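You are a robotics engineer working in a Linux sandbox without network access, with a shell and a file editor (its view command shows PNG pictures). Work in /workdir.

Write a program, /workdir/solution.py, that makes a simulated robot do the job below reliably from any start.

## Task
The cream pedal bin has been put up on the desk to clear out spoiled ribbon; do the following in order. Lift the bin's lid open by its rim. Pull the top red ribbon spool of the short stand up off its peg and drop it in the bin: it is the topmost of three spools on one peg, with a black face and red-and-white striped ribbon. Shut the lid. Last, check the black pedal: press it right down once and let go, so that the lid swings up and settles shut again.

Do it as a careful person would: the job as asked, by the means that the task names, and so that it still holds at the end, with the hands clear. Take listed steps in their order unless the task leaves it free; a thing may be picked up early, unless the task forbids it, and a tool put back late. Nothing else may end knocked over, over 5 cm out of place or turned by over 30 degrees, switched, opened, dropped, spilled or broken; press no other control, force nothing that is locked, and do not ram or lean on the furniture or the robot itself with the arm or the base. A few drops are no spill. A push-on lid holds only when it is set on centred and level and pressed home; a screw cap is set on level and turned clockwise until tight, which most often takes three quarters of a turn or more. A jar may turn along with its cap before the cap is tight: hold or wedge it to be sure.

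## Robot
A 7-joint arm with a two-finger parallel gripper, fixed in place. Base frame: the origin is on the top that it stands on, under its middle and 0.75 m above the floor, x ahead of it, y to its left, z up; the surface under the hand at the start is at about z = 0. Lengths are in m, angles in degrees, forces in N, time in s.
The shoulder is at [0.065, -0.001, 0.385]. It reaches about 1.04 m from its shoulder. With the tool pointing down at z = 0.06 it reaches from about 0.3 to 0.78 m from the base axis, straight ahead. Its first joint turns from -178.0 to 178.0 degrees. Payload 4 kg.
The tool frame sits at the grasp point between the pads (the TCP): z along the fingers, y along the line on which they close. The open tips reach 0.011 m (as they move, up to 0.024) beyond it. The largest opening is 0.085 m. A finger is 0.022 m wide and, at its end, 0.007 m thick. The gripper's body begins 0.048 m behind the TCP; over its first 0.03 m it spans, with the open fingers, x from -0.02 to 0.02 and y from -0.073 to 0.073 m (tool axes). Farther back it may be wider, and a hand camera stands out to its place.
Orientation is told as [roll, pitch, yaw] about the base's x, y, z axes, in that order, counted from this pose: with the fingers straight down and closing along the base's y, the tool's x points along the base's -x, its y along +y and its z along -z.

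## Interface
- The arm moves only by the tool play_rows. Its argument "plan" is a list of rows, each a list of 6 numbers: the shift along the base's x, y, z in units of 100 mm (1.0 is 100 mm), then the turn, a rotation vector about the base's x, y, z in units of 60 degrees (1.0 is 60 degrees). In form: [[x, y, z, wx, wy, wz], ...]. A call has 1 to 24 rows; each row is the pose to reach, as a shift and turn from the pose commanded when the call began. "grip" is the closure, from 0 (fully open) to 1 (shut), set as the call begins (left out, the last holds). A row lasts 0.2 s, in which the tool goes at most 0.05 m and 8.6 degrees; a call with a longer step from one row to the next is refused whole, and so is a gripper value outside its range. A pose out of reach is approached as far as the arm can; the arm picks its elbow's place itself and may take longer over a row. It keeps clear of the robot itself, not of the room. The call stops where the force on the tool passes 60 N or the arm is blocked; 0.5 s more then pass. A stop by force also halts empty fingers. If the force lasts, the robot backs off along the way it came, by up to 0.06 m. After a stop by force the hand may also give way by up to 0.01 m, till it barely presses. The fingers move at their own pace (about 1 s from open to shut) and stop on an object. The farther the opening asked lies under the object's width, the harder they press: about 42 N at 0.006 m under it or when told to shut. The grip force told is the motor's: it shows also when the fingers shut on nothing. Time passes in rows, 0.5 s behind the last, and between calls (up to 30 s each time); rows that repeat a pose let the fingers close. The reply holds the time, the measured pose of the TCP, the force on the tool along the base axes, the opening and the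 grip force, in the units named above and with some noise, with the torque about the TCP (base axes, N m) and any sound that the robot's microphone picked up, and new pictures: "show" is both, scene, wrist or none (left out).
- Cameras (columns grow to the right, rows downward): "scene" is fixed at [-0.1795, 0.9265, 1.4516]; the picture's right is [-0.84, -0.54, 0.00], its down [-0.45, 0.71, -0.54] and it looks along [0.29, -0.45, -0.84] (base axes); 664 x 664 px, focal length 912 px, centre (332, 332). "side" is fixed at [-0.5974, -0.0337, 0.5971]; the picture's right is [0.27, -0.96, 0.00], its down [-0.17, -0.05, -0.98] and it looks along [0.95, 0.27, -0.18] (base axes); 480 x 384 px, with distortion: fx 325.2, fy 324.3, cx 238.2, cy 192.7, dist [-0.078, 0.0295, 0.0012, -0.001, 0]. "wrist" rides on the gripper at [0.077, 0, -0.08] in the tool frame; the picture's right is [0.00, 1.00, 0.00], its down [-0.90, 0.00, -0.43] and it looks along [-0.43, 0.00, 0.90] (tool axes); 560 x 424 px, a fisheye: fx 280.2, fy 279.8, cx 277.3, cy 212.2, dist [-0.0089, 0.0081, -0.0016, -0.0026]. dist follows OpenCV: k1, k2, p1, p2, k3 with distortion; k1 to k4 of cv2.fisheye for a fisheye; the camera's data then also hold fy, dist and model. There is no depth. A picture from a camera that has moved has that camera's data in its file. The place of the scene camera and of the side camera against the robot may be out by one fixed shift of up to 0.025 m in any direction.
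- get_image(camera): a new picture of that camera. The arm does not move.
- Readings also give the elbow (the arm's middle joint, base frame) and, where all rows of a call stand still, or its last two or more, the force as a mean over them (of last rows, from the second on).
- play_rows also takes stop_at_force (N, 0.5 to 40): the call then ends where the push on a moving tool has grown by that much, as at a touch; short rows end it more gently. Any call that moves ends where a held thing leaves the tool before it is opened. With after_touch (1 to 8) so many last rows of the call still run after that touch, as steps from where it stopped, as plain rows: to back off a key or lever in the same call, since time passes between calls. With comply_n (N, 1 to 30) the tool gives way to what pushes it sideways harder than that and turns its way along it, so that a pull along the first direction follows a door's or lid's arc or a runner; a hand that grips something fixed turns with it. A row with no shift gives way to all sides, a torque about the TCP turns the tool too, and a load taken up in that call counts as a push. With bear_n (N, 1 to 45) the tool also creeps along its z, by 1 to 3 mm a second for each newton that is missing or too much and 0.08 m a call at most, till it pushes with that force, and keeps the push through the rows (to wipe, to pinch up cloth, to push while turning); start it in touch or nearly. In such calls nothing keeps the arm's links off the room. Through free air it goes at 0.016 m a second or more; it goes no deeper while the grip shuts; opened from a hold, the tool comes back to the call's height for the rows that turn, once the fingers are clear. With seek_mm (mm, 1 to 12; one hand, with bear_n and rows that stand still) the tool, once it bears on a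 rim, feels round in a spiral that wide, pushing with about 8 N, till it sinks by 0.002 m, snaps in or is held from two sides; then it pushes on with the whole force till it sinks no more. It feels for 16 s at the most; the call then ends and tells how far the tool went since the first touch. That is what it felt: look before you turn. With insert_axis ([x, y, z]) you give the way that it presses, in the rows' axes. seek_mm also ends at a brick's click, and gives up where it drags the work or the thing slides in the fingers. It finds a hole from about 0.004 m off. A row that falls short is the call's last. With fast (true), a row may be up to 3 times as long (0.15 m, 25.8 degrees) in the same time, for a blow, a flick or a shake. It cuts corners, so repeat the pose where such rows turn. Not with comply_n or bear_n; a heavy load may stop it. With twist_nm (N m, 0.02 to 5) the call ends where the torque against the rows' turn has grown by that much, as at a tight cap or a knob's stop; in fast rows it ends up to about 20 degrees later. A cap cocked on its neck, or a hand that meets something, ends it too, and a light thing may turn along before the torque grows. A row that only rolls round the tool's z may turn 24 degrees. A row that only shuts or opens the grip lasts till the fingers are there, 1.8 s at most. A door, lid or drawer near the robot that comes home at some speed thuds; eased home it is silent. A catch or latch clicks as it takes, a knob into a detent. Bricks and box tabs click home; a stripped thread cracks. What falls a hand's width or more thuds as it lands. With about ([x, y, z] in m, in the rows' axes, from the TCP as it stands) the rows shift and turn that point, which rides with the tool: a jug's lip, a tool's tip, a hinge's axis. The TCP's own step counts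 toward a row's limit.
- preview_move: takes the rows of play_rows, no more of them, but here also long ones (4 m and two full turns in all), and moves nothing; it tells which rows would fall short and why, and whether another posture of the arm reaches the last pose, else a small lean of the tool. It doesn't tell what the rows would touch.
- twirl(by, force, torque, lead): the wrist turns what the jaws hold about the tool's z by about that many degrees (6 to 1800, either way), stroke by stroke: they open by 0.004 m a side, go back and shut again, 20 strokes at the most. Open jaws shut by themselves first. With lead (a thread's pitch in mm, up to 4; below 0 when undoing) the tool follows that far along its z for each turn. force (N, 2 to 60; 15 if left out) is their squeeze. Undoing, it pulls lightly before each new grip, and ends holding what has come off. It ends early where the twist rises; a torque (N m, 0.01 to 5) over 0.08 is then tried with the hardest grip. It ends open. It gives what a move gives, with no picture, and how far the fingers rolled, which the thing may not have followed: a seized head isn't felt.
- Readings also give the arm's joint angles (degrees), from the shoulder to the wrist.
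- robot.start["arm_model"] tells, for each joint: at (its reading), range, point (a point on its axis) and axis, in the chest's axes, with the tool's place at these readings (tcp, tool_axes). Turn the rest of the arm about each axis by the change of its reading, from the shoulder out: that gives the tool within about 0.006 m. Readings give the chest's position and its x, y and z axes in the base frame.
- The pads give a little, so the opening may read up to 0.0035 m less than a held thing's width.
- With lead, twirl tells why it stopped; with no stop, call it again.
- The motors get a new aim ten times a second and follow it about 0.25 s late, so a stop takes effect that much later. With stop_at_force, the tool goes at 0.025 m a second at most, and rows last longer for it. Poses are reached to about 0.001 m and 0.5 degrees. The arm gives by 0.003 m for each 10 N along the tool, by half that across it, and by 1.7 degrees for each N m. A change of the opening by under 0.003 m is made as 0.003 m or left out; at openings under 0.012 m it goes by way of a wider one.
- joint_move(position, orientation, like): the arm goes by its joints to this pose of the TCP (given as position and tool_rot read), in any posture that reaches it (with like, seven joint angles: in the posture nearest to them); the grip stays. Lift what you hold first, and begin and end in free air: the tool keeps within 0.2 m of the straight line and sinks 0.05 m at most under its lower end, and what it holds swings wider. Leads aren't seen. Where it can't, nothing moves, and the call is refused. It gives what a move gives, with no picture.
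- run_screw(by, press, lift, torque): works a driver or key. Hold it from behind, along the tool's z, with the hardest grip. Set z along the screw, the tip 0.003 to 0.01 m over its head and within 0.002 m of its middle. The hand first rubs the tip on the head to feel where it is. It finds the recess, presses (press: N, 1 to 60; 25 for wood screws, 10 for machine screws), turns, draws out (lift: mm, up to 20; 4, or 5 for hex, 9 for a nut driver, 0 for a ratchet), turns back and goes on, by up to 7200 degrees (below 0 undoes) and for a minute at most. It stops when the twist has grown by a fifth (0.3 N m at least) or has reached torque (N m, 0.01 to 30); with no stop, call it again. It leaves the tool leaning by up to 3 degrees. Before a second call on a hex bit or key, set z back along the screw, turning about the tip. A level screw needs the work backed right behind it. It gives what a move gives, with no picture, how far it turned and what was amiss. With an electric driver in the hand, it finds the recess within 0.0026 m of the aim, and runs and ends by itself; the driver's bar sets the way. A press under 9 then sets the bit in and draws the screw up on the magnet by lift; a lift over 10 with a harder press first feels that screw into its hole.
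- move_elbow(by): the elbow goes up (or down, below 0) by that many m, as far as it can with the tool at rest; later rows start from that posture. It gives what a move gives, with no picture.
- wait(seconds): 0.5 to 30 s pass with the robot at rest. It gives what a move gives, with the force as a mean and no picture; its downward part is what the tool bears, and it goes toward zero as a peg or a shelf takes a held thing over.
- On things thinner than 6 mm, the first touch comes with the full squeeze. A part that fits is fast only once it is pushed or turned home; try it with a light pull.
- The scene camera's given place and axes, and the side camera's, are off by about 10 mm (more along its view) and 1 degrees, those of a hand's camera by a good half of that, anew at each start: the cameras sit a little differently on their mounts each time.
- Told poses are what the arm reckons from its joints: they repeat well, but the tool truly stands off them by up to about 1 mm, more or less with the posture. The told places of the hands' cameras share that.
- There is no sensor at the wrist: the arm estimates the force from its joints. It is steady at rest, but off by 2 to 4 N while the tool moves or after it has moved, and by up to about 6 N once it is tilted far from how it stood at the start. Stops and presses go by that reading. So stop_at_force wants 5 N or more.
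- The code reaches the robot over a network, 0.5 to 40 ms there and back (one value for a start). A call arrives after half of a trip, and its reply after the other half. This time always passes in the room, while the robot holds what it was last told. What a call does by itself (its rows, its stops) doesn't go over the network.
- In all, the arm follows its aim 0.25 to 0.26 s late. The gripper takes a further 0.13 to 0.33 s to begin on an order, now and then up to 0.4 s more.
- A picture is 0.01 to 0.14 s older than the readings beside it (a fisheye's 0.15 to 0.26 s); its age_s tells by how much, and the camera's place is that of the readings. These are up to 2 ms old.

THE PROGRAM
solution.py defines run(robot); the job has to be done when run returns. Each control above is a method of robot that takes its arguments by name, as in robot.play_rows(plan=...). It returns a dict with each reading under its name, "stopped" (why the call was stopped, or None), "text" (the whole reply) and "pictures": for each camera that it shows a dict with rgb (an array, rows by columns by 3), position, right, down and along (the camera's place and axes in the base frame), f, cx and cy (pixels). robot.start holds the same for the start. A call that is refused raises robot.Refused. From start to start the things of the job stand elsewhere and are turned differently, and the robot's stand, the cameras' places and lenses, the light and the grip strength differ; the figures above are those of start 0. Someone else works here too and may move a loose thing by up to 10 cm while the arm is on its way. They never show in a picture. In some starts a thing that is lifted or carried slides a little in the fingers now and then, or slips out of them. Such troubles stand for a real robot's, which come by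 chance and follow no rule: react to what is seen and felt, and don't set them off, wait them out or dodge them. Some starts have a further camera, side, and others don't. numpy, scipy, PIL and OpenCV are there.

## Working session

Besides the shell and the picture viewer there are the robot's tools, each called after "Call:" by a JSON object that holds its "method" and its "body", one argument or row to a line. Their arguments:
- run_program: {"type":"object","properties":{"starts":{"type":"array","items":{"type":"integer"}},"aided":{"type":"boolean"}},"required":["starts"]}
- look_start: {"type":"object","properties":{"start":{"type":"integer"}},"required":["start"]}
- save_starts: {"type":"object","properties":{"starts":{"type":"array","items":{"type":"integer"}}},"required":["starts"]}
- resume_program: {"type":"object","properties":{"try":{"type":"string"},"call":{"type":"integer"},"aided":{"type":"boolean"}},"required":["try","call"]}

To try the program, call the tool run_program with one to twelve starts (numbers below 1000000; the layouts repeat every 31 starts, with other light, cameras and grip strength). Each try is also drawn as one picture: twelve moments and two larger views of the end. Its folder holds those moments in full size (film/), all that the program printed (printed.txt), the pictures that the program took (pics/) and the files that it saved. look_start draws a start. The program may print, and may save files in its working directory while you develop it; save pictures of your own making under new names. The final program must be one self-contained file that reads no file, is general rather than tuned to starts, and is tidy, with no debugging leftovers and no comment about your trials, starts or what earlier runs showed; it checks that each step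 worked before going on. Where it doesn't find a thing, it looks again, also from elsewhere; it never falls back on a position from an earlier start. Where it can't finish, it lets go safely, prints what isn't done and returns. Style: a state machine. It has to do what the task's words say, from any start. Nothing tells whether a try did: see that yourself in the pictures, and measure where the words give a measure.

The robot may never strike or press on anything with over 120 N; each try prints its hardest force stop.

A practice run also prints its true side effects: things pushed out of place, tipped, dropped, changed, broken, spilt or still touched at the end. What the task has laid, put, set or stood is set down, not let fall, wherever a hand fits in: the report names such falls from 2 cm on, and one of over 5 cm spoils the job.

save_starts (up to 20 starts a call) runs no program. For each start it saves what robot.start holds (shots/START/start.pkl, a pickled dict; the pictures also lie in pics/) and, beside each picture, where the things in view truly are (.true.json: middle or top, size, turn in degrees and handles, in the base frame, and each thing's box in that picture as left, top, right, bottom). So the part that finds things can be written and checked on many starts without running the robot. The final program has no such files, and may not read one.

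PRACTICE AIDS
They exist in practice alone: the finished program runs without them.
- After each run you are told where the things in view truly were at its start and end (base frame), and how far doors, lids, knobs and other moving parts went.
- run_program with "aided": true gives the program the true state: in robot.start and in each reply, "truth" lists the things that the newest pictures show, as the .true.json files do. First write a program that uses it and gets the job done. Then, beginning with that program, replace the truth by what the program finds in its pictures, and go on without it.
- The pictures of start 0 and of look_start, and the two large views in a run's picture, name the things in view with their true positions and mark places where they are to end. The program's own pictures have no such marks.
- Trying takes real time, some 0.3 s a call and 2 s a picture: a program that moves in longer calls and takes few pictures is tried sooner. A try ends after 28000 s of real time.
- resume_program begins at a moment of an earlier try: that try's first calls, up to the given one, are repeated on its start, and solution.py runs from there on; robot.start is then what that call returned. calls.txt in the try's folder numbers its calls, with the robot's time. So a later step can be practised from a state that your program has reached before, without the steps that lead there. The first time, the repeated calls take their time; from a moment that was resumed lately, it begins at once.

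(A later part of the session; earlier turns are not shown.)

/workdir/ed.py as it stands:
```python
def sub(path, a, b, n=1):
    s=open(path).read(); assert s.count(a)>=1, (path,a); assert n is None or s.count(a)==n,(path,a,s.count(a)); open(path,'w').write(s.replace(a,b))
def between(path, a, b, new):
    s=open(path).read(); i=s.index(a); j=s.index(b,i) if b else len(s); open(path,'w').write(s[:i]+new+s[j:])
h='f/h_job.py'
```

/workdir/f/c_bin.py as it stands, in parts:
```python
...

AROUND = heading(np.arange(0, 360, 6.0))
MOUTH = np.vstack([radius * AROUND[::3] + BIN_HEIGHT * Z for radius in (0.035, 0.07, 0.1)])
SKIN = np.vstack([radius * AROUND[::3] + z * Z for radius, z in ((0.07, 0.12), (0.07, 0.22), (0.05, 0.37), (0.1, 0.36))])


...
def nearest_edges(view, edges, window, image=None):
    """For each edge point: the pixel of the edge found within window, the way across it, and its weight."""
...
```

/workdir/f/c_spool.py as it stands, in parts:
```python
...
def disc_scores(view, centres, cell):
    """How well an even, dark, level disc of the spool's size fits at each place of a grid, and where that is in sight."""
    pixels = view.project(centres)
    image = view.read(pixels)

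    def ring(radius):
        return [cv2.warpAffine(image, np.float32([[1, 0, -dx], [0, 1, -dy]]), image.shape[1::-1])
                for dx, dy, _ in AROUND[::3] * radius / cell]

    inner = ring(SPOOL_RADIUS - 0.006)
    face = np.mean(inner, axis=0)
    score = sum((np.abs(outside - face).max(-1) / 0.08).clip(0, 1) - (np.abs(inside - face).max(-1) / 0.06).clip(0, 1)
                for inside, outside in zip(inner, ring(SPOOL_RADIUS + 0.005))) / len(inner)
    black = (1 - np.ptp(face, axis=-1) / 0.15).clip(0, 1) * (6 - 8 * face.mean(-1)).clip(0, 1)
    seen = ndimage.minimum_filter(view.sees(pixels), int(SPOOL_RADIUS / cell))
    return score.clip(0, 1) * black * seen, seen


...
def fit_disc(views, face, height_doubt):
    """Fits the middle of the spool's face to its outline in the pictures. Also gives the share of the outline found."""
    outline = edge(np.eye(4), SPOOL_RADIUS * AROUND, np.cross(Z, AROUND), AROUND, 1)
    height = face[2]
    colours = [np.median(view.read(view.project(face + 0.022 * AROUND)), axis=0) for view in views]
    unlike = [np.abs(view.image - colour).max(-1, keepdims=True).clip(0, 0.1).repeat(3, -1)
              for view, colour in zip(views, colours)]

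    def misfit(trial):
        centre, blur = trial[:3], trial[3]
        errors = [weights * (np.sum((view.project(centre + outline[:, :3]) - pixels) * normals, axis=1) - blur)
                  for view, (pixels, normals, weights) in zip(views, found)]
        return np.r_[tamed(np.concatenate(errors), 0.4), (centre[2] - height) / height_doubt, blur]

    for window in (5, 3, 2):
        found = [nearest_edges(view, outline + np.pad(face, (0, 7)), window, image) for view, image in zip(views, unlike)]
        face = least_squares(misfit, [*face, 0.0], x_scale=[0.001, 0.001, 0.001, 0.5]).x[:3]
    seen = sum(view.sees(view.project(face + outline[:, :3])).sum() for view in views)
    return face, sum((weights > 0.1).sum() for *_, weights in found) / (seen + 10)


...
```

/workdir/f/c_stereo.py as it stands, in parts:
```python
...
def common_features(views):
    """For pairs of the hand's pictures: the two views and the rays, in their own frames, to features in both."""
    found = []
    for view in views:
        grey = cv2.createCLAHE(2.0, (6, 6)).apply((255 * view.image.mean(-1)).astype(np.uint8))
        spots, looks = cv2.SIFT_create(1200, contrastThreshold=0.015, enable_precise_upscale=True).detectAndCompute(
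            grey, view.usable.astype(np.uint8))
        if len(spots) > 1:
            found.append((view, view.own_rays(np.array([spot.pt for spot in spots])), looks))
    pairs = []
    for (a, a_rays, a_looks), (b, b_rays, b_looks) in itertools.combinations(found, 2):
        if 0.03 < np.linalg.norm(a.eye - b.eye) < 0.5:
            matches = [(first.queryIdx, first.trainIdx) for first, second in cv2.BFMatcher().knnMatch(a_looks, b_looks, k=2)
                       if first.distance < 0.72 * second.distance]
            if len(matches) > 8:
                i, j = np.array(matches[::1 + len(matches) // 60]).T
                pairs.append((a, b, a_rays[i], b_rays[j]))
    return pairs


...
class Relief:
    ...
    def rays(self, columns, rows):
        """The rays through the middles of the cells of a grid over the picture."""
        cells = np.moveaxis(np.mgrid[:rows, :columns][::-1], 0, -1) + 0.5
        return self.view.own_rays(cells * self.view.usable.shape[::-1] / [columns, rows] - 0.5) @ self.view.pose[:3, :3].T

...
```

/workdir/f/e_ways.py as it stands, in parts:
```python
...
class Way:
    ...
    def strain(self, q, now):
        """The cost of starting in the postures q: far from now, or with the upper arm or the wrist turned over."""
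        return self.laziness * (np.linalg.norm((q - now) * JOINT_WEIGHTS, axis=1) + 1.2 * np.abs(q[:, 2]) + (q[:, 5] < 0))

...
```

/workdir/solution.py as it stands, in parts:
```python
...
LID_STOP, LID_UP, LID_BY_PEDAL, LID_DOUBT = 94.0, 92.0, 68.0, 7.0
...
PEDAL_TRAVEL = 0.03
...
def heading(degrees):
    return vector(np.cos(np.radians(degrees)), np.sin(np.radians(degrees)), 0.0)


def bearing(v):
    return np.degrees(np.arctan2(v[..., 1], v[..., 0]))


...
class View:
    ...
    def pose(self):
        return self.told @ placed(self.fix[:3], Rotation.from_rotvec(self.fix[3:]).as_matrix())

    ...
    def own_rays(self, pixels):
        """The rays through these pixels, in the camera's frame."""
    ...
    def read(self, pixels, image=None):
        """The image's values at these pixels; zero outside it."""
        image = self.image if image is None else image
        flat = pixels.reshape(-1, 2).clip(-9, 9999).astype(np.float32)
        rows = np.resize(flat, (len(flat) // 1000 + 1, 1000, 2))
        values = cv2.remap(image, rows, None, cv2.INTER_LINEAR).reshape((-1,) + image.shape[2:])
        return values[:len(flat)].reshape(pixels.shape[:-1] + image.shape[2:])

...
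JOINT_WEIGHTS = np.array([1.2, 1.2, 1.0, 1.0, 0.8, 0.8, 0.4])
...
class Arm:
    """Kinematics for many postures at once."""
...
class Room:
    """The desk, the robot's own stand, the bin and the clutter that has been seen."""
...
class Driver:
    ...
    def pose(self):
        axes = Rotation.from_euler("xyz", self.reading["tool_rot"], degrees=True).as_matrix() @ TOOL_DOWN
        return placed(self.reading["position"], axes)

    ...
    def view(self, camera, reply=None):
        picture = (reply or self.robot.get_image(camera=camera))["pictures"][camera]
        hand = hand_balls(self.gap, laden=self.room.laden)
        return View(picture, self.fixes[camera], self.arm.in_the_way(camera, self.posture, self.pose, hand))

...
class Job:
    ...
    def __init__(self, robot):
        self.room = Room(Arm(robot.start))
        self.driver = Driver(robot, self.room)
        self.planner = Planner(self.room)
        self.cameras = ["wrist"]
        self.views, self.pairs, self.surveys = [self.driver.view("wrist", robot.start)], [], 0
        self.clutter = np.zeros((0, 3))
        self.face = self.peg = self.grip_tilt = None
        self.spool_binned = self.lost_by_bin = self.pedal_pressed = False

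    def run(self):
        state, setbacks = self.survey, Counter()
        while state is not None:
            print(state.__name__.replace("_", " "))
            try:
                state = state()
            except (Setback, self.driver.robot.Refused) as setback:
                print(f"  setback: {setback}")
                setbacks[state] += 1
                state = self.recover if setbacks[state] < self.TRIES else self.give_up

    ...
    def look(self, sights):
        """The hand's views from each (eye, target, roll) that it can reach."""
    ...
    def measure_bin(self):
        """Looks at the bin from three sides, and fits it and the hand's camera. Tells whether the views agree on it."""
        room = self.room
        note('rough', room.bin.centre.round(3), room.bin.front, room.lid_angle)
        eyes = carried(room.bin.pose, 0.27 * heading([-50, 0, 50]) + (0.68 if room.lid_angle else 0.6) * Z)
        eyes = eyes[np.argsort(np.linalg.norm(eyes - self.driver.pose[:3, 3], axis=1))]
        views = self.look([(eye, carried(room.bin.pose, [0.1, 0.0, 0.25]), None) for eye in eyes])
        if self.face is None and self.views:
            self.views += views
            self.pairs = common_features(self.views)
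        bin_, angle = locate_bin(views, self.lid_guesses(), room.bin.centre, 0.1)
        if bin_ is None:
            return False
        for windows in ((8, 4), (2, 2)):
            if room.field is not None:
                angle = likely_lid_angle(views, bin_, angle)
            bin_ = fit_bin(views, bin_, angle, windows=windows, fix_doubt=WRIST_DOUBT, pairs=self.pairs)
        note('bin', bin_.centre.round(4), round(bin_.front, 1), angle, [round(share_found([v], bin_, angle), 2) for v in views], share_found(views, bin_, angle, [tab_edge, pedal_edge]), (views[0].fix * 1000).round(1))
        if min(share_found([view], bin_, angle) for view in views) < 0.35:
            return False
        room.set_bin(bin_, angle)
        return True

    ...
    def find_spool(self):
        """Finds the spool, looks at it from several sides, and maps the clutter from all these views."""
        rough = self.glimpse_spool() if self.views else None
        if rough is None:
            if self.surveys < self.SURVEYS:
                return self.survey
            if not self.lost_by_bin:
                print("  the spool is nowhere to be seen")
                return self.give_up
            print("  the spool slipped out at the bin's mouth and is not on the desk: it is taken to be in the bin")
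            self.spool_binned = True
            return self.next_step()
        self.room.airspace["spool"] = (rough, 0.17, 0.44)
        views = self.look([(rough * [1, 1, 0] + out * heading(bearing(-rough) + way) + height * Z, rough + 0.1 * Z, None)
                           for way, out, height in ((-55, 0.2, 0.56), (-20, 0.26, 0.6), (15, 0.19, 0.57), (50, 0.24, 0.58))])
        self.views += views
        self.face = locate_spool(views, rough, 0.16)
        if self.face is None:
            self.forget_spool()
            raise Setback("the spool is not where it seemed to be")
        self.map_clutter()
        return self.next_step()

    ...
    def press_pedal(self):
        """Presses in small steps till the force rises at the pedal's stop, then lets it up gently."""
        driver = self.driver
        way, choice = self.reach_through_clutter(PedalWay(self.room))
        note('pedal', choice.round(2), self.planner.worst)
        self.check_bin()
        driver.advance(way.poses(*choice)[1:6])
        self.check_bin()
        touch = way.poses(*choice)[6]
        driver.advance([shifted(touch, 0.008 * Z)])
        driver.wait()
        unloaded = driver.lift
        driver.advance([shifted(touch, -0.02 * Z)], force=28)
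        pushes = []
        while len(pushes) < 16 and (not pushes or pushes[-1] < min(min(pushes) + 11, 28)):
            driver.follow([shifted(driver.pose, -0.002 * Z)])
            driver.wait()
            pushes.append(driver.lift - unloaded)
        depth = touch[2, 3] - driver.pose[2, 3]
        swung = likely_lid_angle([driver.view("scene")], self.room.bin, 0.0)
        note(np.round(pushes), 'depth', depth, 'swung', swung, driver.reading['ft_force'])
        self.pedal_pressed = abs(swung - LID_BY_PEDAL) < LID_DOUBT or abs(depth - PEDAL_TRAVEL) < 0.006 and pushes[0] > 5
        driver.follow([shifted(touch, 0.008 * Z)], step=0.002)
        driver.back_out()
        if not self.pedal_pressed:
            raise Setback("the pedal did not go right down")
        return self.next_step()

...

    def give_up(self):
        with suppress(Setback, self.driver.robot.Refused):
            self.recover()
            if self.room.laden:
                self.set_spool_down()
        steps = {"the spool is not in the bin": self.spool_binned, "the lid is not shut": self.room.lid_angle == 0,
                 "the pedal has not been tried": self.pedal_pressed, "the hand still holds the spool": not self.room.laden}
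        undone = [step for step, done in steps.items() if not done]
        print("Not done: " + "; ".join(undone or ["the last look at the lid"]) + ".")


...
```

View /workdir/runs/017_start117/film.png

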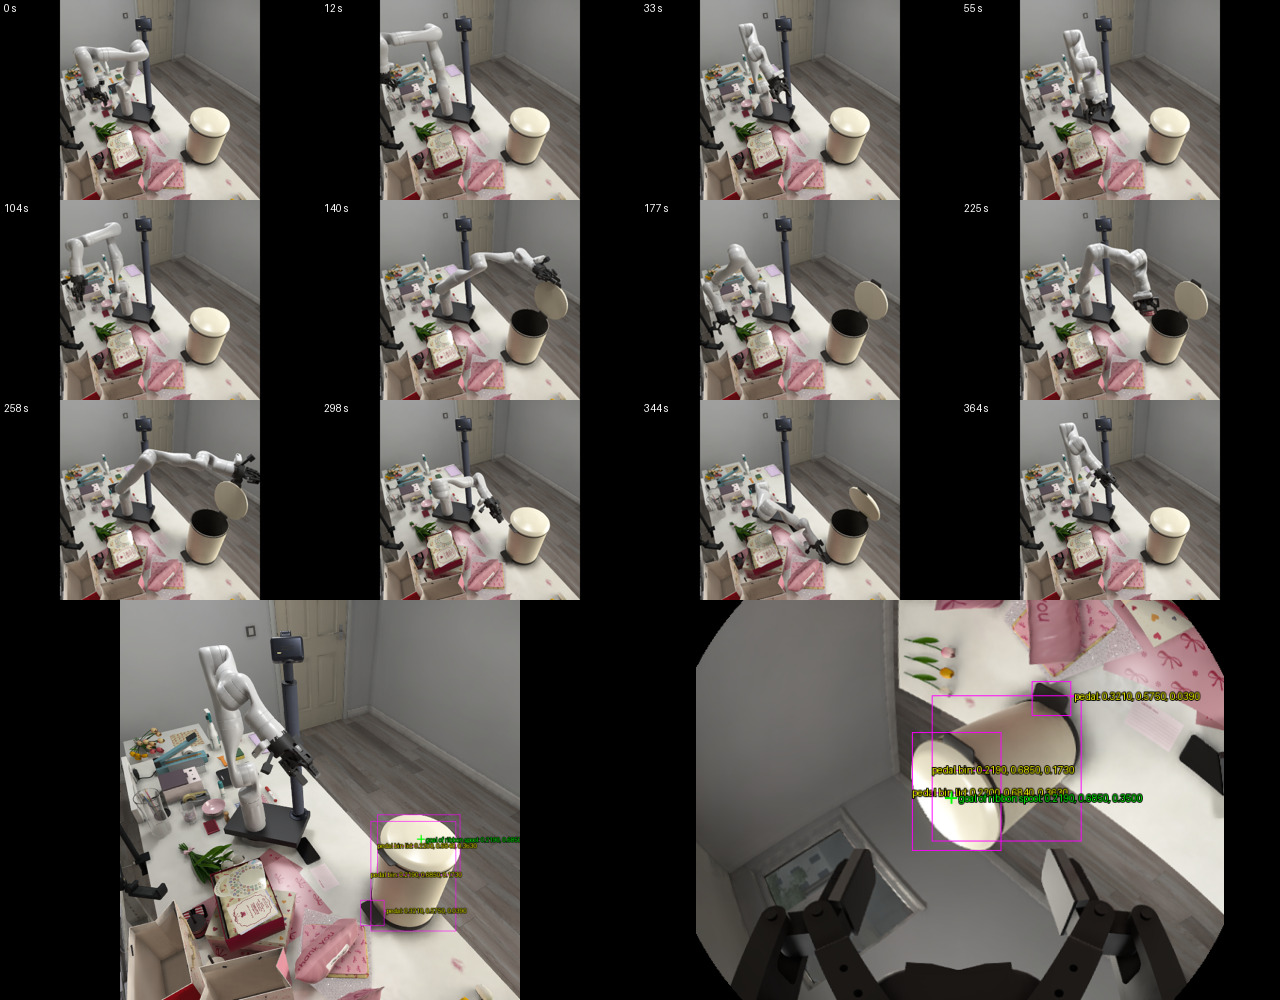

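```bash
cd /workdir; export OMP_NUM_THREADS=1; cat > /tmp/e.py <<'E'
from ed import *
sub('f/c_bin.py','SKIN = np.vstack([radius * AROUND[::3] + z * Z for radius, z in ((0.07, 0.12), (0.07, 0.22), (0.05, 0.37), (0.1, 0.36))])',
 'SKIN = np.vstack([radius * AROUND[::3] + z * Z\n                  for radius, z in ((0.07, 0.12), (0.07, 0.22), (0.05, 0.37), (0.1, 0.36))])')
sub('f/c_bin.py','AROUND = heading(np.arange(0, 360, 6.0))\n','AROUND = heading(np.arange(0, 360, 6.0))\n# Points that look dark in the open bin, and points that look smooth and pale on the shut one.\n')
sub('f/c_spool.py','"""How well an even, dark, level disc of the spool\'s size fits at each place of a grid, and where that is in sight."""','"""How well a dark, level disc of the spool\'s size fits at each place of a grid, and where that is in sight."""')
sub('f/c_spool.py','found = [nearest_edges(view, outline + np.pad(face, (0, 7)), window, image) for view, image in zip(views, unlike)]','found = [nearest_edges(view, outline + np.pad(face, (0, 7)), window, image)\n                 for view, image in zip(views, unlike)]')
sub('f/c_stereo.py','''            matches = [(first.queryIdx, first.trainIdx) for first, second in cv2.BFMatcher().knnMatch(a_looks, b_looks, k=2)
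                       if first.distance < 0.72 * second.distance]''','''            matches = [(first.queryIdx, first.trainIdx)
                       for first, second in cv2.BFMatcher().knnMatch(a_looks, b_looks, k=2)
                       if first.distance < 0.72 * second.distance]''')
sub('f/c_stereo.py','''        return self.view.own_rays(cells * self.view.usable.shape[::-1] / [columns, rows] - 0.5) @ self.view.pose[:3, :3].T''','''        pixels = cells * self.view.usable.shape[::-1] / [columns, rows] - 0.5
        return self.view.own_rays(pixels) @ self.view.pose[:3, :3].T''')
sub('f/e_ways.py','''        return self.laziness * (np.linalg.norm((q - now) * JOINT_WEIGHTS, axis=1) + 1.2 * np.abs(q[:, 2]) + (q[:, 5] < 0))''','''        distance = np.linalg.norm((q - now) * JOINT_WEIGHTS, axis=1)
        return self.laziness * (distance + 1.2 * np.abs(q[:, 2]) + (q[:, 5] < 0))''')
between(h,'        views = self.look([(rough * [1, 1, 0]','        self.views += views\n        self.face','''        eyes = [rough * [1, 1, 0] + out * heading(bearing(-rough) + way) + height * Z
                for way, out, height in ((-55, 0.2, 0.56), (-20, 0.26, 0.6), (15, 0.19, 0.57), (50, 0.24, 0.58))]
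        views = self.look([(eye, rough + 0.1 * Z, None) for eye in eyes])
''')
sub(h,'''        self.pedal_pressed = abs(swung - LID_BY_PEDAL) < LID_DOUBT or abs(depth - PEDAL_TRAVEL) < 0.006 and pushes[0] > 5
''','''        felt_down = abs(depth - PEDAL_TRAVEL) < 0.006 and pushes[0] > 5
        self.pedal_pressed = felt_down or abs(swung - LID_BY_PEDAL) < LID_DOUBT
''')
between(h,'        steps = {"the spool',None,'''        faults = {"the spool is not in the bin": not self.spool_binned, "the lid is not shut": self.room.lid_angle > 0,
                  "the pedal has not been tried": not self.pedal_pressed, "the hand holds the spool": self.room.laden}
        undone = [fault for fault, holds in faults.items() if holds]
        print("Not done: " + "; ".join(undone or ["the last look at the lid"]) + ".")
''')
sub(h,'''    def give_up(self):
''','''    def give_up(self):
        """Frees the hand, and tells what is left undone."""
''')
sub(h,'''        self.room = Room(Arm(robot.start))
''','''        # ValueError: a fit or a search that has too little to go on.
        self.mishaps = (Setback, robot.Refused, ValueError)
        self.room = Room(Arm(robot.start))
''')
sub(h,'except (Setback, self.driver.robot.Refused) as setback','except self.mishaps as setback')
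sub(h,'with suppress(Setback, self.driver.robot.Refused):','with suppress(*self.mishaps):')
E
python3 /tmp/e.py; python3 mk_final.py; python3 - <<'E'
import ast,re,builtins
src=open('/workdir/solution.py').read(); T=ast.parse(src)
names=[n.id for n in ast.walk(T) if isinstance(n,ast.Name) and isinstance(n.ctx,ast.Load)]+[n.attr for n in ast.walk(T) if isinstance(n,ast.Attribute) and isinstance(n.ctx,ast.Load)]
defs=[n.name for n in ast.walk(T) if isinstance(n,(ast.FunctionDef,ast.ClassDef))]+[n.id for n in ast.walk(T) if isinstance(n,ast.Name) and isinstance(n.ctx,ast.Store)]+[n.attr for n in ast.walk(T) if isinstance(n,ast.Attribute) and isinstance(n.ctx,ast.Store)]+[a.asname or a.name for n in ast.walk(T) if isinstance(n,(ast.Import,ast.ImportFrom)) for a in n.names]
print('unused',sorted(set(defs)-set(names)))
args={a.arg for n in ast.walk(T) if isinstance(n,ast.arguments) for a in n.args+n.kwonlyargs+[x for x in (n.vararg,n.kwarg) if x]}
print('undefined',sorted({n.id for n in ast.walk(T) if isinstance(n,ast.Name)}-set(defs)-args-set(dir(builtins))))
for f in ast.walk(T):
    if isinstance(f,ast.FunctionDef):
        ld={n.id for n in ast.walk(f) if isinstance(n,ast.Name) and isinstance(n.ctx,ast.Load)}
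        st={n.id for n in ast.walk(f) if isinstance(n,ast.Name) and isinstance(n.ctx,ast.Store)}|{a.arg for a in f.args.args}
        u=st-ld-{'_','self'}
        if u: print(f.name,u)
print(len(src.splitlines()), re.findall(r'.*(?:note|keep|open\(|truth|pickle).*',src))
E
sed -n '/^# -* the job/,$p' solution.py | head -150
```

```text
unused ['_']
undefined ['setback']
body_edges {'angle'}
pedal_edge {'angle'}
cost {'towards'}
closed_gap {'swing'}
work_rating {'k'}
cost {'towards', 'roll'}
cost {'towards', 'roll'}
1609 ['    return v / np.maximum(np.linalg.norm(v, axis=-1, keepdims=True), 1e-12)', '        angle = radius = np.linalg.norm(flat, axis=-1, keepdims=True)', '    return pixels, normals * np.sign(np.sum(normals * (out - pixels), axis=1, keepdims=True))', '    unlike = [np.abs(view.image - colour).max(-1, keepdims=True).clip(0, 0.1).repeat(3, -1)', '# ---------------------------------------------------------------- the arm and what it must keep off', '            q = q + move / np.maximum(1, np.abs(move).max(1, keepdims=True) / 0.7)', '        """Till the clutter has been mapped, the arm keeps high over the bin."""', '        """Takes the spool across its rim and lifts it straight up. At the peg the hand leans, to keep off its top."""']
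# ---------------------------------------------------------------- the job

class Job:
    """The state machine. Each state does one step, checks it, and returns the next state."""

    TRIES, SURVEYS = 5, 3

    def __init__(self, robot):
        # ValueError: a fit or a search that has too little to go on.
        self.mishaps = (Setback, robot.Refused, ValueError)
        self.room = Room(Arm(robot.start))
        self.driver = Driver(robot, self.room)
        self.planner = Planner(self.room)
        self.cameras = ["wrist"]
        self.views, self.pairs, self.surveys = [self.driver.view("wrist", robot.start)], [], 0
        self.clutter = np.zeros((0, 3))
        self.face = self.peg = self.grip_tilt = None
        self.spool_binned = self.lost_by_bin = self.pedal_pressed = False

    def run(self):
        state, setbacks = self.survey, Counter()
        while state is not None:
            print(state.__name__.replace("_", " "))
            try:
                state = state()
            except self.mishaps as setback:
                print(f"  setback: {setback}")
                setbacks[state] += 1
                state = self.recover if setbacks[state] < self.TRIES else self.give_up

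    def next_step(self):
        """The state that goes on with the job from where it stands."""
        if self.spool_binned:
            if self.room.lid_angle > 0:
                return self.shut_lid
            return self.stand_clear if self.pedal_pressed else self.press_pedal
        if self.face is None:
            return self.find_spool
        if self.room.lid_angle < LID_UP - LID_DOUBT:
            return self.set_spool_down if self.room.laden else self.open_lid
        return self.drop_spool if self.room.laden else self.pick_spool

    # ---- what the states share

    def reach(self, *ways):
        """Swings to the start of the best of these ways. Gives that way and its choice."""
        way, choice, route = self.planner.choose(ways, self.driver.posture)
        if not self.room.laden and abs(self.driver.gap - way.gap) > 0.004:
            self.driver.open_to(way.gap)
        self.driver.swing(route)
        return way, choice

    def reach_through_clutter(self, *ways):
        """As reach. While there is no way, more of the clutter's thinly seen points are taken for strays."""
        for company in (COMPANY, 2 * COMPANY, 4 * COMPANY, 8 * COMPANY):
            self.room.set_clutter(without_strays(self.clutter, company))
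            with suppress(NoWay):
                return self.reach(*ways)
        raise NoWay("the arm finds no clear way to " + ways[0].purpose)

    def look(self, sights):
        """The hand's views from each (eye, target, roll) that it can reach."""
        views = []
        for eye, target, roll in sights:
            with suppress(NoWay):
                self.reach(LookWay(self.room, eye, target, roll))
                self.driver.wait()
                views.append(self.driver.view("wrist"))
        if not views:
            raise Setback("the arm finds no place to look from")
        return views

    def lid_guesses(self):
        """Till the desk has been mapped the lid is untouched. After that it may be up or shut, the likelier first."""
        return [0.0] if self.room.field is None else [LID_UP, 0.0] if self.room.lid_angle else [0.0, LID_UP]

    def glimpse_bin(self, views, fix_doubt=()):
        """Places the bin roughly, if these views show it. Once the desk is mapped, it can only have moved a little."""
        room = self.room
        known = room.field is not None
        around, reach = (room.bin.centre, 0.1) if known else (np.zeros(3), 1.0)
        bin_, angle = locate_bin(views, self.lid_guesses(), around, reach, fix_doubt)
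        if bin_ is not None:
            spun = known and heading(bin_.front) @ heading(room.bin.front) < 0.7
            room.set_bin(Bin(*bin_.centre[:2], room.bin.front) if spun else bin_, max(angle, room.lid_angle))
        return bin_ is not None

    def measure_bin(self):
        """Looks at the bin from three sides, and fits it and the hand's camera. Tells whether the views agree on it."""
        room = self.room
        eyes = carried(room.bin.pose, 0.27 * heading([-50, 0, 50]) + (0.68 if room.lid_angle else 0.6) * Z)
        eyes = eyes[np.argsort(np.linalg.norm(eyes - self.driver.pose[:3, 3], axis=1))]
        views = self.look([(eye, carried(room.bin.pose, [0.1, 0.0, 0.25]), None) for eye in eyes])
        if self.face is None and self.views:
            self.views += views
            self.pairs = common_features(self.views)
        bin_, angle = locate_bin(views, self.lid_guesses(), room.bin.centre, 0.1)
        if bin_ is None:
            return False
        for windows in ((8, 4), (2, 2)):
            if room.field is not None:
                angle = likely_lid_angle(views, bin_, angle)
            bin_ = fit_bin(views, bin_, angle, windows=windows, fix_doubt=WRIST_DOUBT, pairs=self.pairs)
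        if min(share_found([view], bin_, angle) for view in views) < 0.35:
            return False
        room.set_bin(bin_, angle)
        return True

    def check_bin(self):
        """Makes sure that the bin and its lid stand as expected, and follows a slight shift."""
        before, expected = self.room.bin, self.room.lid_angle
        self.driver.wait()
        views = [self.driver.view(camera) for camera in self.cameras]
        bin_ = fit_bin(views, before, expected, windows=(5, 3, 2), play=0.002)
        angle = likely_lid_angle(views, bin_, expected)
        shift = np.abs(bin_.pose - before.pose)[:2] @ [PEDAL_REACH, 0, 0, 1]
        if np.linalg.norm(shift) > 0.008 or share_found(views, bin_, angle) < 0.45:
            raise Setback("the bin is not where it was")
        self.room.set_bin(bin_, angle)
        if abs(angle - expected) > LID_DOUBT:
            raise Setback(f"the lid stands at {angle:.0f} degrees")

    def move_lid(self, opening):
        """Takes the lid by the tab on its rim and eases it open or shut."""
        driver, room = self.driver, self.room
        way, choice = self.reach_through_clutter(*[kind(room, opening, side)
                                                   for kind in (LidByFaces, LidByEdges) for side in (1, -1)])
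        self.check_bin()
        arc = [way.held(angle, *choice) for angle in np.linspace(room.lid_angle, way.widest if opening else 4.0, 24)]
        driver.advance([way.way_out(arc[0])[0], arc[0]])
        driver.trail = []
        driver.open_to(way.closed_gap(*choice))
        stopped = driver.follow(arc[1:], stop_at_force=20)
        if not opening and not stopped:
            driver.follow([way.held(-0.5, *choice)], step=0.001, stop_at_force=5)
        driver.open_to(way.gap)
        driver.follow(way.way_out(driver.pose), step=0.015)
        room.lid_angle = LID_UP if opening else 0.0
        self.check_bin()

    def glimpse_spool(self):
        """The spool's face in the views so far: at the top of its stack or, once it has been handled, off the peg."""
        face = locate_spool(self.views, vector(0.1, 0.0, SPOOL_TOP), 0.75)
        if face is not None or self.peg is None:
            return face
        for height in np.arange(SPOOL_THICKNESS, 0.23, 0.015):
            face = locate_spool(self.views, vector(0.1, 0.0, height), 0.75)
            if face is not None and np.linalg.norm((face - self.peg)[:2]) > SPOOL_RADIUS:
                return face
        return None
```

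Call:
{"method": "run_program", "body": {
  "starts": [310,333,335,336,337,338,339,340],
  "aided": false
}}

```text
start 310: the program ran to its end; ended at 406 s after 169 calls; force stops 0; side effects: none; picture: runs/018_start310/film.png
truly, at the start (base frame, m): pedal bin lid middle [0.202, 0.581, 0.363], turned to -0.0 degrees (shut 0.0, open 94.0); ribbon spool middle [0.57, -0.07, 0.071], turned -135.0 degrees; pedal bin middle [0.203, 0.582, 0.173], turned -46.0 degrees; pedal middle [0.095, 0.478, 0.039], turned to -0.0 degrees (shut 0.0, open 6.0); cradle jaw middle [0.654, -0.02, 0.397], slid to -0.0 (shut 0.0, open 0.022); bow sticker middle [0.347, 0.078, 0.176], turned -135.0 degrees; yellow backing card middle [0.42, 0.062, 0.176], turned -135.0 degrees; sticker pouch middle [0.44, 0.073, 0.176], turned -135.0 degrees; phone cradle middle [0.663, -0.084, 0.395], turned to 17.0 degrees (shut -90.0, open 90.0); thank-you card middle [0.532, 0.154, 0.177], turned -135.0 degrees; care card middle [0.528, 0.16, 0.176], turned -135.0 degrees; gift note card middle [0.535, 0.16, 0.176], turned -135.0 degrees; tissue-wrapped parcel middle [0.478, 0.107, 0.134], turned -140.0 degrees; red gift box middle [0.481, 0.103, 0.131], turned -140.0 degrees; phone holder boom middle [0.48, -0.352, 0.399], turned to 0.0 degrees (shut 0.0, open 75.0); rope handle middle [0.689, 0.037, 0.222], turned to -0.0 degrees (shut 0.0, open 178.0)
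truly, at the end (base frame, m): pedal bin lid middle [0.202, 0.581, 0.363], turned to -0.0 degrees (shut 0.0, open 94.0); ribbon spool middle [0.171, 0.604, 0.037], turned 150.0 degrees; pedal bin middle [0.203, 0.582, 0.173], turned -46.0 degrees; pedal middle [0.095, 0.478, 0.039], turned to -0.0 degrees (shut 0.0, open 6.0)
truly, parts that move: pedal bin lid turns from 0 (shut) to 94 (open) degrees: -0 at the start, -0 to 94 on the way, -0 at the end; pedal turns from 0 (shut) to 6 (open) degrees: -0 at the start, -0 to 6.5 on the way, -0 at the end; cradle jaw slides from 0 (shut) to 22 (open) mm: -0 at the start, -0 to -0 on the way, -0 at the end; phone cradle turns from -90 (shut) to 90 (open) degrees: 17 at the start, 17 to 17 on the way, 17 at the end; phone holder boom turns from 0 (shut) to 75 (open) degrees: 0 at the start, 0 to 0 on the way, 0 at the end; rope handle turns from 0 (shut) to 178 (open) degrees: -0 at the start, -0 to -0 on the way, -0 at the end; top right drawer of the white chest slides from 0 (shut) to 204 (open) mm: 0 at the start, 0 to 0 on the way, 0 at the end; third-row right drawer of the white chest slides from 0 (shut) to 204 (open) mm: 0 at the start, 0 to 0 on the way, 0 at the end
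survey
find bin
find spool
open lid
pick spool
drop spool
shut lid
press pedal
stand clear
The job is done.

start 333: the program ran to its end; ended at 344 s after 143 calls; force stops 0; side effects: none; picture: runs/018_start333/film.png
truly, at the start (base frame, m): pedal bin lid middle [0.471, 0.311, 0.363], turned to -0.0 degrees (shut 0.0, open 94.0); ribbon spool middle [0.354, -0.403, 0.071], turned -180.0 degrees; pedal bin middle [0.471, 0.312, 0.173], turned 5.0 degrees; pedal middle [0.484, 0.163, 0.039], turned to -0.0 degrees (shut 0.0, open 6.0); bow sticker middle [0.3, -0.14, 0.176], turned 180.0 degrees; sticker pouch middle [0.363, -0.209, 0.176], turned 180.0 degrees; yellow backing card middle [0.341, -0.203, 0.176], turned 180.0 degrees; care card middle [0.487, -0.21, 0.176], turned 180.0 degrees; thank-you card middle [0.485, -0.217, 0.177], turned 180.0 degrees; gift note card middle [0.492, -0.215, 0.176], turned 180.0 degrees; cradle jaw middle [0.448, -0.427, 0.397], slid to -0.0 (shut 0.0, open 0.022); tissue-wrapped parcel middle [0.414, -0.212, 0.134], turned 175.0 degrees; red gift box middle [0.413, -0.217, 0.131], turned 175.0 degrees; phone cradle middle [0.41, -0.478, 0.395], turned to 17.0 degrees (shut -90.0, open 90.0); pink box's lid middle [0.438, -0.211, 0.073], turned -127.0 degrees
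truly, at the end (base frame, m): pedal bin lid middle [0.471, 0.311, 0.363], turned to -0.0 degrees (shut 0.0, open 94.0); ribbon spool middle [0.539, 0.313, 0.037], turned 8.0 degrees; pedal bin middle [0.471, 0.312, 0.173], turned 5.0 degrees; pedal middle [0.483, 0.162, 0.039], turned to -0.0 degrees (shut 0.0, open 6.0)
truly, parts that move: pedal bin lid turns from 0 (shut) to 94 (open) degrees: -0 at the start, -0 to 90.5 on the way, -0 at the end; pedal turns from 0 (shut) to 6 (open) degrees: -0 at the start, -0 to 6.5 on the way, -0 at the end; cradle jaw slides from 0 (shut) to 22 (open) mm: -0 at the start, -0 to -0 on the way, -0 at the end; phone cradle turns from -90 (shut) to 90 (open) degrees: 17 at the start, 17 to 17 on the way, 17 at the end; phone holder boom turns from 0 (shut) to 75 (open) degrees: 0 at the start, 0 to 0 on the way, 0 at the end; top right drawer of the white chest slides from 0 (shut) to 204 (open) mm: 0 at the start, 0 to 0 on the way, 0 at the end; third-row right drawer of the white chest slides from 0 (shut) to 204 (open) mm: 0 at the start, 0 to 0 on the way, 0 at the end; second-row right drawer of the white chest slides from 0 (shut) to 204 (open) mm: 0 at the start, 0 to 0 on the way, 0 at the end
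survey
find bin
find spool
open lid
pick spool
drop spool
shut lid
press pedal
stand clear
The job is done.

start 335: the program ran to its end; ended at 390 s after 172 calls; force stops 0; side effects: none; picture: runs/018_start335/film.png
truly, at the start (base frame, m): pedal bin lid middle [0.215, 0.57, 0.363], turned to -0.0 degrees (shut 0.0, open 94.0); ribbon spool middle [0.57, -0.07, 0.071], turned -135.0 degrees; pedal bin middle [0.214, 0.571, 0.173], turned 36.0 degrees; pedal middle [0.303, 0.45, 0.039], turned to -0.0 degrees (shut 0.0, open 6.0); cradle jaw middle [0.654, -0.02, 0.397], slid to -0.0 (shut 0.0, open 0.022); phone cradle middle [0.663, -0.084, 0.395], turned to 17.0 degrees (shut -90.0, open 90.0); yellow backing card middle [0.42, 0.062, 0.176], turned -135.0 degrees; bow sticker middle [0.347, 0.078, 0.176], turned -135.0 degrees; sticker pouch middle [0.44, 0.073, 0.176], turned -135.0 degrees; phone holder boom middle [0.48, -0.352, 0.399], turned to 0.0 degrees (shut 0.0, open 75.0); tissue-wrapped parcel middle [0.478, 0.107, 0.134], turned -140.0 degrees; thank-you card middle [0.532, 0.154, 0.177], turned -135.0 degrees; care card middle [0.528, 0.16, 0.176], turned -135.0 degrees; gift note card middle [0.535, 0.16, 0.176], turned -135.0 degrees; red gift box middle [0.481, 0.103, 0.131], turned -140.0 degrees; rope handle middle [0.689, 0.037, 0.222], turned to -0.0 degrees (shut 0.0, open 178.0)
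truly, at the end (base frame, m): pedal bin lid middle [0.215, 0.57, 0.363], turned to -0.0 degrees (shut 0.0, open 94.0); ribbon spool middle [0.186, 0.614, 0.058], turned 129.0 degrees; pedal bin middle [0.214, 0.57, 0.173], turned 36.0 degrees; pedal middle [0.303, 0.45, 0.039], turned to -0.0 degrees (shut 0.0, open 6.0)
truly, parts that move: pedal bin lid turns from 0 (shut) to 94 (open) degrees: -0 at the start, -0 to 90.3 on the way, -0 at the end; pedal turns from 0 (shut) to 6 (open) degrees: -0 at the start, -0 to 6.5 on the way, -0 at the end; cradle jaw slides from 0 (shut) to 22 (open) mm: -0 at the start, -0 to -0 on the way, -0 at the end; phone cradle turns from -90 (shut) to 90 (open) degrees: 17 at the start, 17 to 17 on the way, 17 at the end; phone holder boom turns from 0 (shut) to 75 (open) degrees: 0 at the start, 0 to 0 on the way, 0 at the end; rope handle turns from 0 (shut) to 178 (open) degrees: -0 at the start, -0 to -0 on the way, -0 at the end; printer's power key slides from 0 (shut) to 2 (open) mm: -0 at the start, -0 to -0 on the way, -0 at the end; top right drawer of the white chest slides from 0 (shut) to 204 (open) mm: 0 at the start, 0 to 0 on the way, 0 at the end
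survey
find bin
find spool
open lid
pick spool
drop spool
shut lid
press pedal
stand clear
The job is done.

start 336: the program ran to its end; ended at 384 s after 164 calls; force stops 0; side effects: none; picture: runs/018_start336/film.png
truly, at the start (base frame, m): pedal bin lid middle [0.216, 0.61, 0.363], turned to -0.0 degrees (shut 0.0, open 94.0); ribbon spool middle [0.57, -0.07, 0.071], turned -135.0 degrees; pedal bin middle [0.217, 0.609, 0.173], turned -136.0 degrees; pedal middle [0.112, 0.716, 0.039], turned to -0.0 degrees (shut 0.0, open 6.0); cradle jaw middle [0.654, -0.02, 0.397], slid to -0.0 (shut 0.0, open 0.022); bow sticker middle [0.347, 0.078, 0.176], turned -135.0 degrees; yellow backing card middle [0.42, 0.062, 0.176], turned -135.0 degrees; sticker pouch middle [0.44, 0.073, 0.176], turned -135.0 degrees; phone cradle middle [0.663, -0.084, 0.395], turned to 17.0 degrees (shut -90.0, open 90.0); thank-you card middle [0.532, 0.154, 0.177], turned -135.0 degrees; care card middle [0.528, 0.16, 0.176], turned -135.0 degrees; gift note card middle [0.535, 0.16, 0.176], turned -135.0 degrees; tissue-wrapped parcel middle [0.478, 0.107, 0.134], turned -140.0 degrees; red gift box middle [0.481, 0.103, 0.131], turned -140.0 degrees; phone holder boom middle [0.48, -0.352, 0.399], turned to 0.0 degrees (shut 0.0, open 75.0); rope handle middle [0.689, 0.037, 0.222], turned to -0.0 degrees (shut 0.0, open 178.0)
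truly, at the end (base frame, m): pedal bin lid middle [0.216, 0.61, 0.363], turned to -0.0 degrees (shut 0.0, open 94.0); ribbon spool middle [0.274, 0.615, 0.037], turned 37.0 degrees; pedal bin middle [0.217, 0.609, 0.173], turned -136.0 degrees; pedal middle [0.112, 0.716, 0.039], turned to -0.0 degrees (shut 0.0, open 6.0)
truly, parts that move: pedal bin lid turns from 0 (shut) to 94 (open) degrees: -0 at the start, -0 to 91.2 on the way, -0 at the end; pedal turns from 0 (shut) to 6 (open) degrees: -0 at the start, -0 to 6.5 on the way, -0 at the end; cradle jaw slides from 0 (shut) to 22 (open) mm: -0 at the start, -0 to -0 on the way, -0 at the end; phone cradle turns from -90 (shut) to 90 (open) degrees: 17 at the start, 17 to 17 on the way, 17 at the end; phone holder boom turns from 0 (shut) to 75 (open) degrees: 0 at the start, 0 to 0 on the way, 0 at the end; rope handle turns from 0 (shut) to 178 (open) degrees: -0 at the start, -0 to -0 on the way, -0 at the end; top right drawer of the white chest slides from 0 (shut) to 204 (open) mm: 0 at the start, 0 to 0 on the way, 0 at the end; ribbon handle turns from 0 (shut) to 178 (open) degrees: -0 at the start, -0 to -0 on the way, -0 at the end
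survey
find bin
find spool
open lid
pick spool
drop spool
shut lid
press pedal
stand clear
The job is done.

start 337: the program ran to its end; ended at 373 s after 161 calls; force stops 0; side effects: none; picture: runs/018_start337/film.png
truly, at the start (base frame, m): pedal bin lid middle [0.228, 0.57, 0.363], turned to -0.0 degrees (shut 0.0, open 94.0); ribbon spool middle [0.606, -0.034, 0.071], turned -135.0 degrees; pedal bin middle [0.227, 0.569, 0.173], turned 133.0 degrees; pedal middle [0.337, 0.671, 0.039], turned to -0.0 degrees (shut 0.0, open 6.0); cradle jaw middle [0.689, 0.015, 0.397], slid to -0.0 (shut 0.0, open 0.022); bow sticker middle [0.382, 0.113, 0.176], turned -135.0 degrees; phone cradle middle [0.698, -0.048, 0.395], turned to 17.0 degrees (shut -90.0, open 90.0); yellow backing card middle [0.455, 0.098, 0.176], turned -135.0 degrees; sticker pouch middle [0.475, 0.109, 0.176], turned -135.0 degrees; phone holder boom middle [0.515, -0.317, 0.399], turned to 0.0 degrees (shut 0.0, open 75.0); tissue-wrapped parcel middle [0.513, 0.142, 0.134], turned -140.0 degrees; thank-you card middle [0.567, 0.19, 0.177], turned -135.0 degrees; care card middle [0.564, 0.195, 0.176], turned -135.0 degrees; gift note card middle [0.57, 0.196, 0.176], turned -135.0 degrees; red gift box middle [0.516, 0.138, 0.131], turned -140.0 degrees; rope handle middle [0.724, 0.072, 0.222], turned to -0.0 degrees (shut 0.0, open 178.0)
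truly, at the end (base frame, m): pedal bin lid middle [0.228, 0.57, 0.363], turned to -0.0 degrees (shut 0.0, open 94.0); ribbon spool middle [0.248, 0.553, 0.037], turned -35.0 degrees; pedal bin middle [0.227, 0.569, 0.173], turned 133.0 degrees; pedal middle [0.337, 0.671, 0.039], turned to -0.0 degrees (shut 0.0, open 6.0)
truly, parts that move: pedal bin lid turns from 0 (shut) to 94 (open) degrees: -0 at the start, -0 to 94 on the way, -0 at the end; pedal turns from 0 (shut) to 6 (open) degrees: -0 at the start, -0 to 6.5 on the way, -0 at the end; cradle jaw slides from 0 (shut) to 22 (open) mm: -0 at the start, -0 to -0 on the way, -0 at the end; phone cradle turns from -90 (shut) to 90 (open) degrees: 17 at the start, 17 to 17 on the way, 17 at the end; phone holder boom turns from 0 (shut) to 75 (open) degrees: 0 at the start, 0 to 0 on the way, 0 at the end; rope handle turns from 0 (shut) to 178 (open) degrees: -0 at the start, -0 to -0 on the way, -0 at the end; ribbon handle turns from 0 (shut) to 178 (open) degrees: -0 at the start, -0 to -0 on the way, -0 at the end; top right drawer of the white chest slides from 0 (shut) to 204 (open) mm: 0 at the start, 0 to 0 on the way, 0 at the end
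survey
find bin
find spool
open lid
pick spool
drop spool
shut lid
press pedal
stand clear
The job is done.

start 338: the program ran to its end; ended at 368 s after 158 calls; force stops 0; side effects: none; picture: runs/018_start338/film.png
truly, at the start (base frame, m): pedal bin lid middle [0.237, 0.603, 0.363], turned to -0.0 degrees (shut 0.0, open 94.0); ribbon spool middle [0.606, -0.034, 0.071], turned -135.0 degrees; pedal bin middle [0.236, 0.602, 0.173], turned 119.0 degrees; pedal middle [0.367, 0.675, 0.039], turned to -0.0 degrees (shut 0.0, open 6.0); cradle jaw middle [0.689, 0.015, 0.397], slid to -0.0 (shut 0.0, open 0.022); bow sticker middle [0.382, 0.113, 0.176], turned -135.0 degrees; phone cradle middle [0.698, -0.048, 0.395], turned to 17.0 degrees (shut -90.0, open 90.0); yellow backing card middle [0.455, 0.098, 0.176], turned -135.0 degrees; sticker pouch middle [0.475, 0.109, 0.176], turned -135.0 degrees; phone holder boom middle [0.515, -0.317, 0.399], turned to 0.0 degrees (shut 0.0, open 75.0); tissue-wrapped parcel middle [0.513, 0.142, 0.134], turned -140.0 degrees; thank-you card middle [0.567, 0.19, 0.177], turned -135.0 degrees; care card middle [0.564, 0.195, 0.176], turned -135.0 degrees; gift note card middle [0.57, 0.196, 0.176], turned -135.0 degrees; red gift box middle [0.516, 0.138, 0.131], turned -140.0 degrees; rope handle middle [0.724, 0.072, 0.222], turned to -0.0 degrees (shut 0.0, open 178.0)
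truly, at the end (base frame, m): pedal bin lid middle [0.237, 0.603, 0.363], turned to -0.0 degrees (shut 0.0, open 94.0); ribbon spool middle [0.249, 0.567, 0.037], turned -97.0 degrees; pedal bin middle [0.236, 0.603, 0.173], turned 119.0 degrees; pedal middle [0.367, 0.675, 0.039], turned to -0.0 degrees (shut 0.0, open 6.0)
truly, parts that move: pedal bin lid turns from 0 (shut) to 94 (open) degrees: -0 at the start, -0 to 91.7 on the way, -0 at the end; pedal turns from 0 (shut) to 6 (open) degrees: -0 at the start, -0 to 6.5 on the way, -0 at the end; cradle jaw slides from 0 (shut) to 22 (open) mm: -0 at the start, -0 to -0 on the way, -0 at the end; phone cradle turns from -90 (shut) to 90 (open) degrees: 17 at the start, 17 to 17 on the way, 17 at the end; phone holder boom turns from 0 (shut) to 75 (open) degrees: 0 at the start, 0 to 0 on the way, 0 at the end; rope handle turns from 0 (shut) to 178 (open) degrees: -0 at the start, -0 to -0 on the way, -0 at the end; top right drawer of the white chest slides from 0 (shut) to 204 (open) mm: 0 at the start, 0 to 0 on the way, 0 at the end; ribbon handle turns from 0 (shut) to 178 (open) degrees: -0 at the start, -0 to -0 on the way, -0 at the end
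survey
find bin
find spool
open lid
pick spool
drop spool
shut lid
press pedal
stand clear
The job is done.

start 339: the program ran to its end; ended at 370 s after 155 calls; force stops 0; side effects: none; picture: runs/018_start339/film.png
truly, at the start (base frame, m): pedal bin lid middle [0.165, 0.576, 0.363], turned to -0.0 degrees (shut 0.0, open 94.0); ribbon spool middle [0.535, -0.034, 0.071], turned -135.0 degrees; pedal bin middle [0.165, 0.577, 0.173], turned -47.0 degrees; pedal middle [0.056, 0.474, 0.039], turned to -0.0 degrees (shut 0.0, open 6.0); cradle jaw middle [0.619, 0.015, 0.397], slid to -0.0 (shut 0.0, open 0.022); phone cradle middle [0.627, -0.048, 0.395], turned to 17.0 degrees (shut -90.0, open 90.0); yellow backing card middle [0.385, 0.098, 0.176], turned -135.0 degrees; sticker pouch middle [0.404, 0.109, 0.176], turned -135.0 degrees; bow sticker middle [0.311, 0.113, 0.176], turned -135.0 degrees; thank-you card middle [0.496, 0.19, 0.177], turned -135.0 degrees; care card middle [0.493, 0.195, 0.176], turned -135.0 degrees; gift note card middle [0.5, 0.196, 0.176], turned -135.0 degrees; tissue-wrapped parcel middle [0.442, 0.142, 0.134], turned -140.0 degrees; phone holder boom middle [0.444, -0.317, 0.399], turned to 0.0 degrees (shut 0.0, open 75.0); rope handle middle [0.653, 0.072, 0.222], turned to -0.0 degrees (shut 0.0, open 178.0); red gift box middle [0.446, 0.138, 0.131], turned -140.0 degrees
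truly, at the end (base frame, m): pedal bin lid middle [0.165, 0.576, 0.363], turned to -0.0 degrees (shut 0.0, open 94.0); ribbon spool middle [0.145, 0.614, 0.037], turned 113.0 degrees; pedal bin middle [0.165, 0.577, 0.173], turned -47.0 degrees; pedal middle [0.056, 0.474, 0.039], turned to -0.0 degrees (shut 0.0, open 6.0); bow sticker middle [0.311, 0.113, 0.176], turned -135.0 degrees; sticker pouch middle [0.404, 0.109, 0.176], turned -135.0 degrees; thank-you card middle [0.496, 0.19, 0.177], turned -135.0 degrees; yellow backing card middle [0.385, 0.098, 0.176], turned -135.0 degrees; gift note card middle [0.5, 0.196, 0.176], turned -135.0 degrees; cradle jaw middle [0.619, 0.015, 0.397], slid to -0.0 (shut 0.0, open 0.022); tissue-wrapped parcel middle [0.442, 0.142, 0.134], turned -140.0 degrees
truly, parts that move: pedal bin lid turns from 0 (shut) to 94 (open) degrees: -0 at the start, -0 to 90.5 on the way, -0 at the end; pedal turns from 0 (shut) to 6 (open) degrees: -0 at the start, -0 to 6.5 on the way, -0 at the end; cradle jaw slides from 0 (shut) to 22 (open) mm: -0 at the start, -0 to -0 on the way, -0 at the end; phone cradle turns from -90 (shut) to 90 (open) degrees: 17 at the start, 17 to 17 on the way, 17 at the end; phone holder boom turns from 0 (shut) to 75 (open) degrees: 0 at the start, 0 to 0 on the way, 0 at the end; rope handle turns from 0 (shut) to 178 (open) degrees: -0 at the start, -0 to -0 on the way, -0 at the end; ribbon handle turns from 0 (shut) to 178 (open) degrees: -0 at the start, -0 to -0 on the way, -0 at the end
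survey
find bin
find spool
open lid
pick spool
drop spool
shut lid
press pedal
stand clear
The job is done.

start 340: the program ran to its end; ended at 385 s after 170 calls; force stops 0; side effects: none; picture: runs/018_start340/film.png
truly, at the start (base frame, m): pedal bin lid middle [0.312, 0.636, 0.363], turned to -0.0 degrees (shut 0.0, open 94.0); ribbon spool middle [0.606, -0.035, 0.071], turned -135.0 degrees; pedal bin middle [0.313, 0.636, 0.173], turned -136.0 degrees; pedal middle [0.209, 0.743, 0.039], turned to -0.0 degrees (shut 0.0, open 6.0); bow sticker middle [0.382, 0.113, 0.176], turned -135.0 degrees; cradle jaw middle [0.689, 0.015, 0.397], slid to -0.0 (shut 0.0, open 0.022); yellow backing card middle [0.455, 0.098, 0.176], turned -135.0 degrees; sticker pouch middle [0.475, 0.109, 0.176], turned -135.0 degrees; phone cradle middle [0.698, -0.048, 0.395], turned to 17.0 degrees (shut -90.0, open 90.0); phone holder boom middle [0.515, -0.317, 0.399], turned to 0.0 degrees (shut 0.0, open 75.0); tissue-wrapped parcel middle [0.513, 0.142, 0.134], turned -140.0 degrees; thank-you card middle [0.567, 0.19, 0.177], turned -135.0 degrees; care card middle [0.564, 0.195, 0.176], turned -135.0 degrees; gift note card middle [0.57, 0.196, 0.176], turned -135.0 degrees; red gift box middle [0.516, 0.138, 0.131], turned -140.0 degrees; rope handle middle [0.724, 0.072, 0.222], turned to -0.0 degrees (shut 0.0, open 178.0)
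truly, at the end (base frame, m): pedal bin lid middle [0.312, 0.637, 0.363], turned to -0.0 degrees (shut 0.0, open 94.0); ribbon spool middle [0.354, 0.64, 0.037], turned 46.0 degrees; pedal bin middle [0.313, 0.636, 0.173], turned -136.0 degrees; pedal middle [0.209, 0.744, 0.039], turned to -0.0 degrees (shut 0.0, open 6.0)
truly, parts that move: pedal bin lid turns from 0 (shut) to 94 (open) degrees: -0 at the start, -0 to 94 on the way, -0 at the end; pedal turns from 0 (shut) to 6 (open) degrees: -0 at the start, -0 to 6.5 on the way, -0 at the end; cradle jaw slides from 0 (shut) to 22 (open) mm: -0 at the start, -0 to -0 on the way, -0 at the end; phone cradle turns from -90 (shut) to 90 (open) degrees: 17 at the start, 17 to 17 on the way, 17 at the end; phone holder boom turns from 0 (shut) to 75 (open) degrees: 0 at the start, 0 to 0 on the way, 0 at the end; rope handle turns from 0 (shut) to 178 (open) degrees: -0 at the start, -0 to -0 on the way, -0 at the end; top right drawer of the white chest slides from 0 (shut) to 204 (open) mm: 0 at the start, 0 to 0 on the way, 0 at the end; third-row right drawer of the white chest slides from 0 (shut) to 204 (open) mm: 0 at the start, 0 to 0 on the way, 0 at the end
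survey
find bin
find spool
open lid
pick spool
drop spool
shut lid
press pedal
stand clear
The job is done.
```

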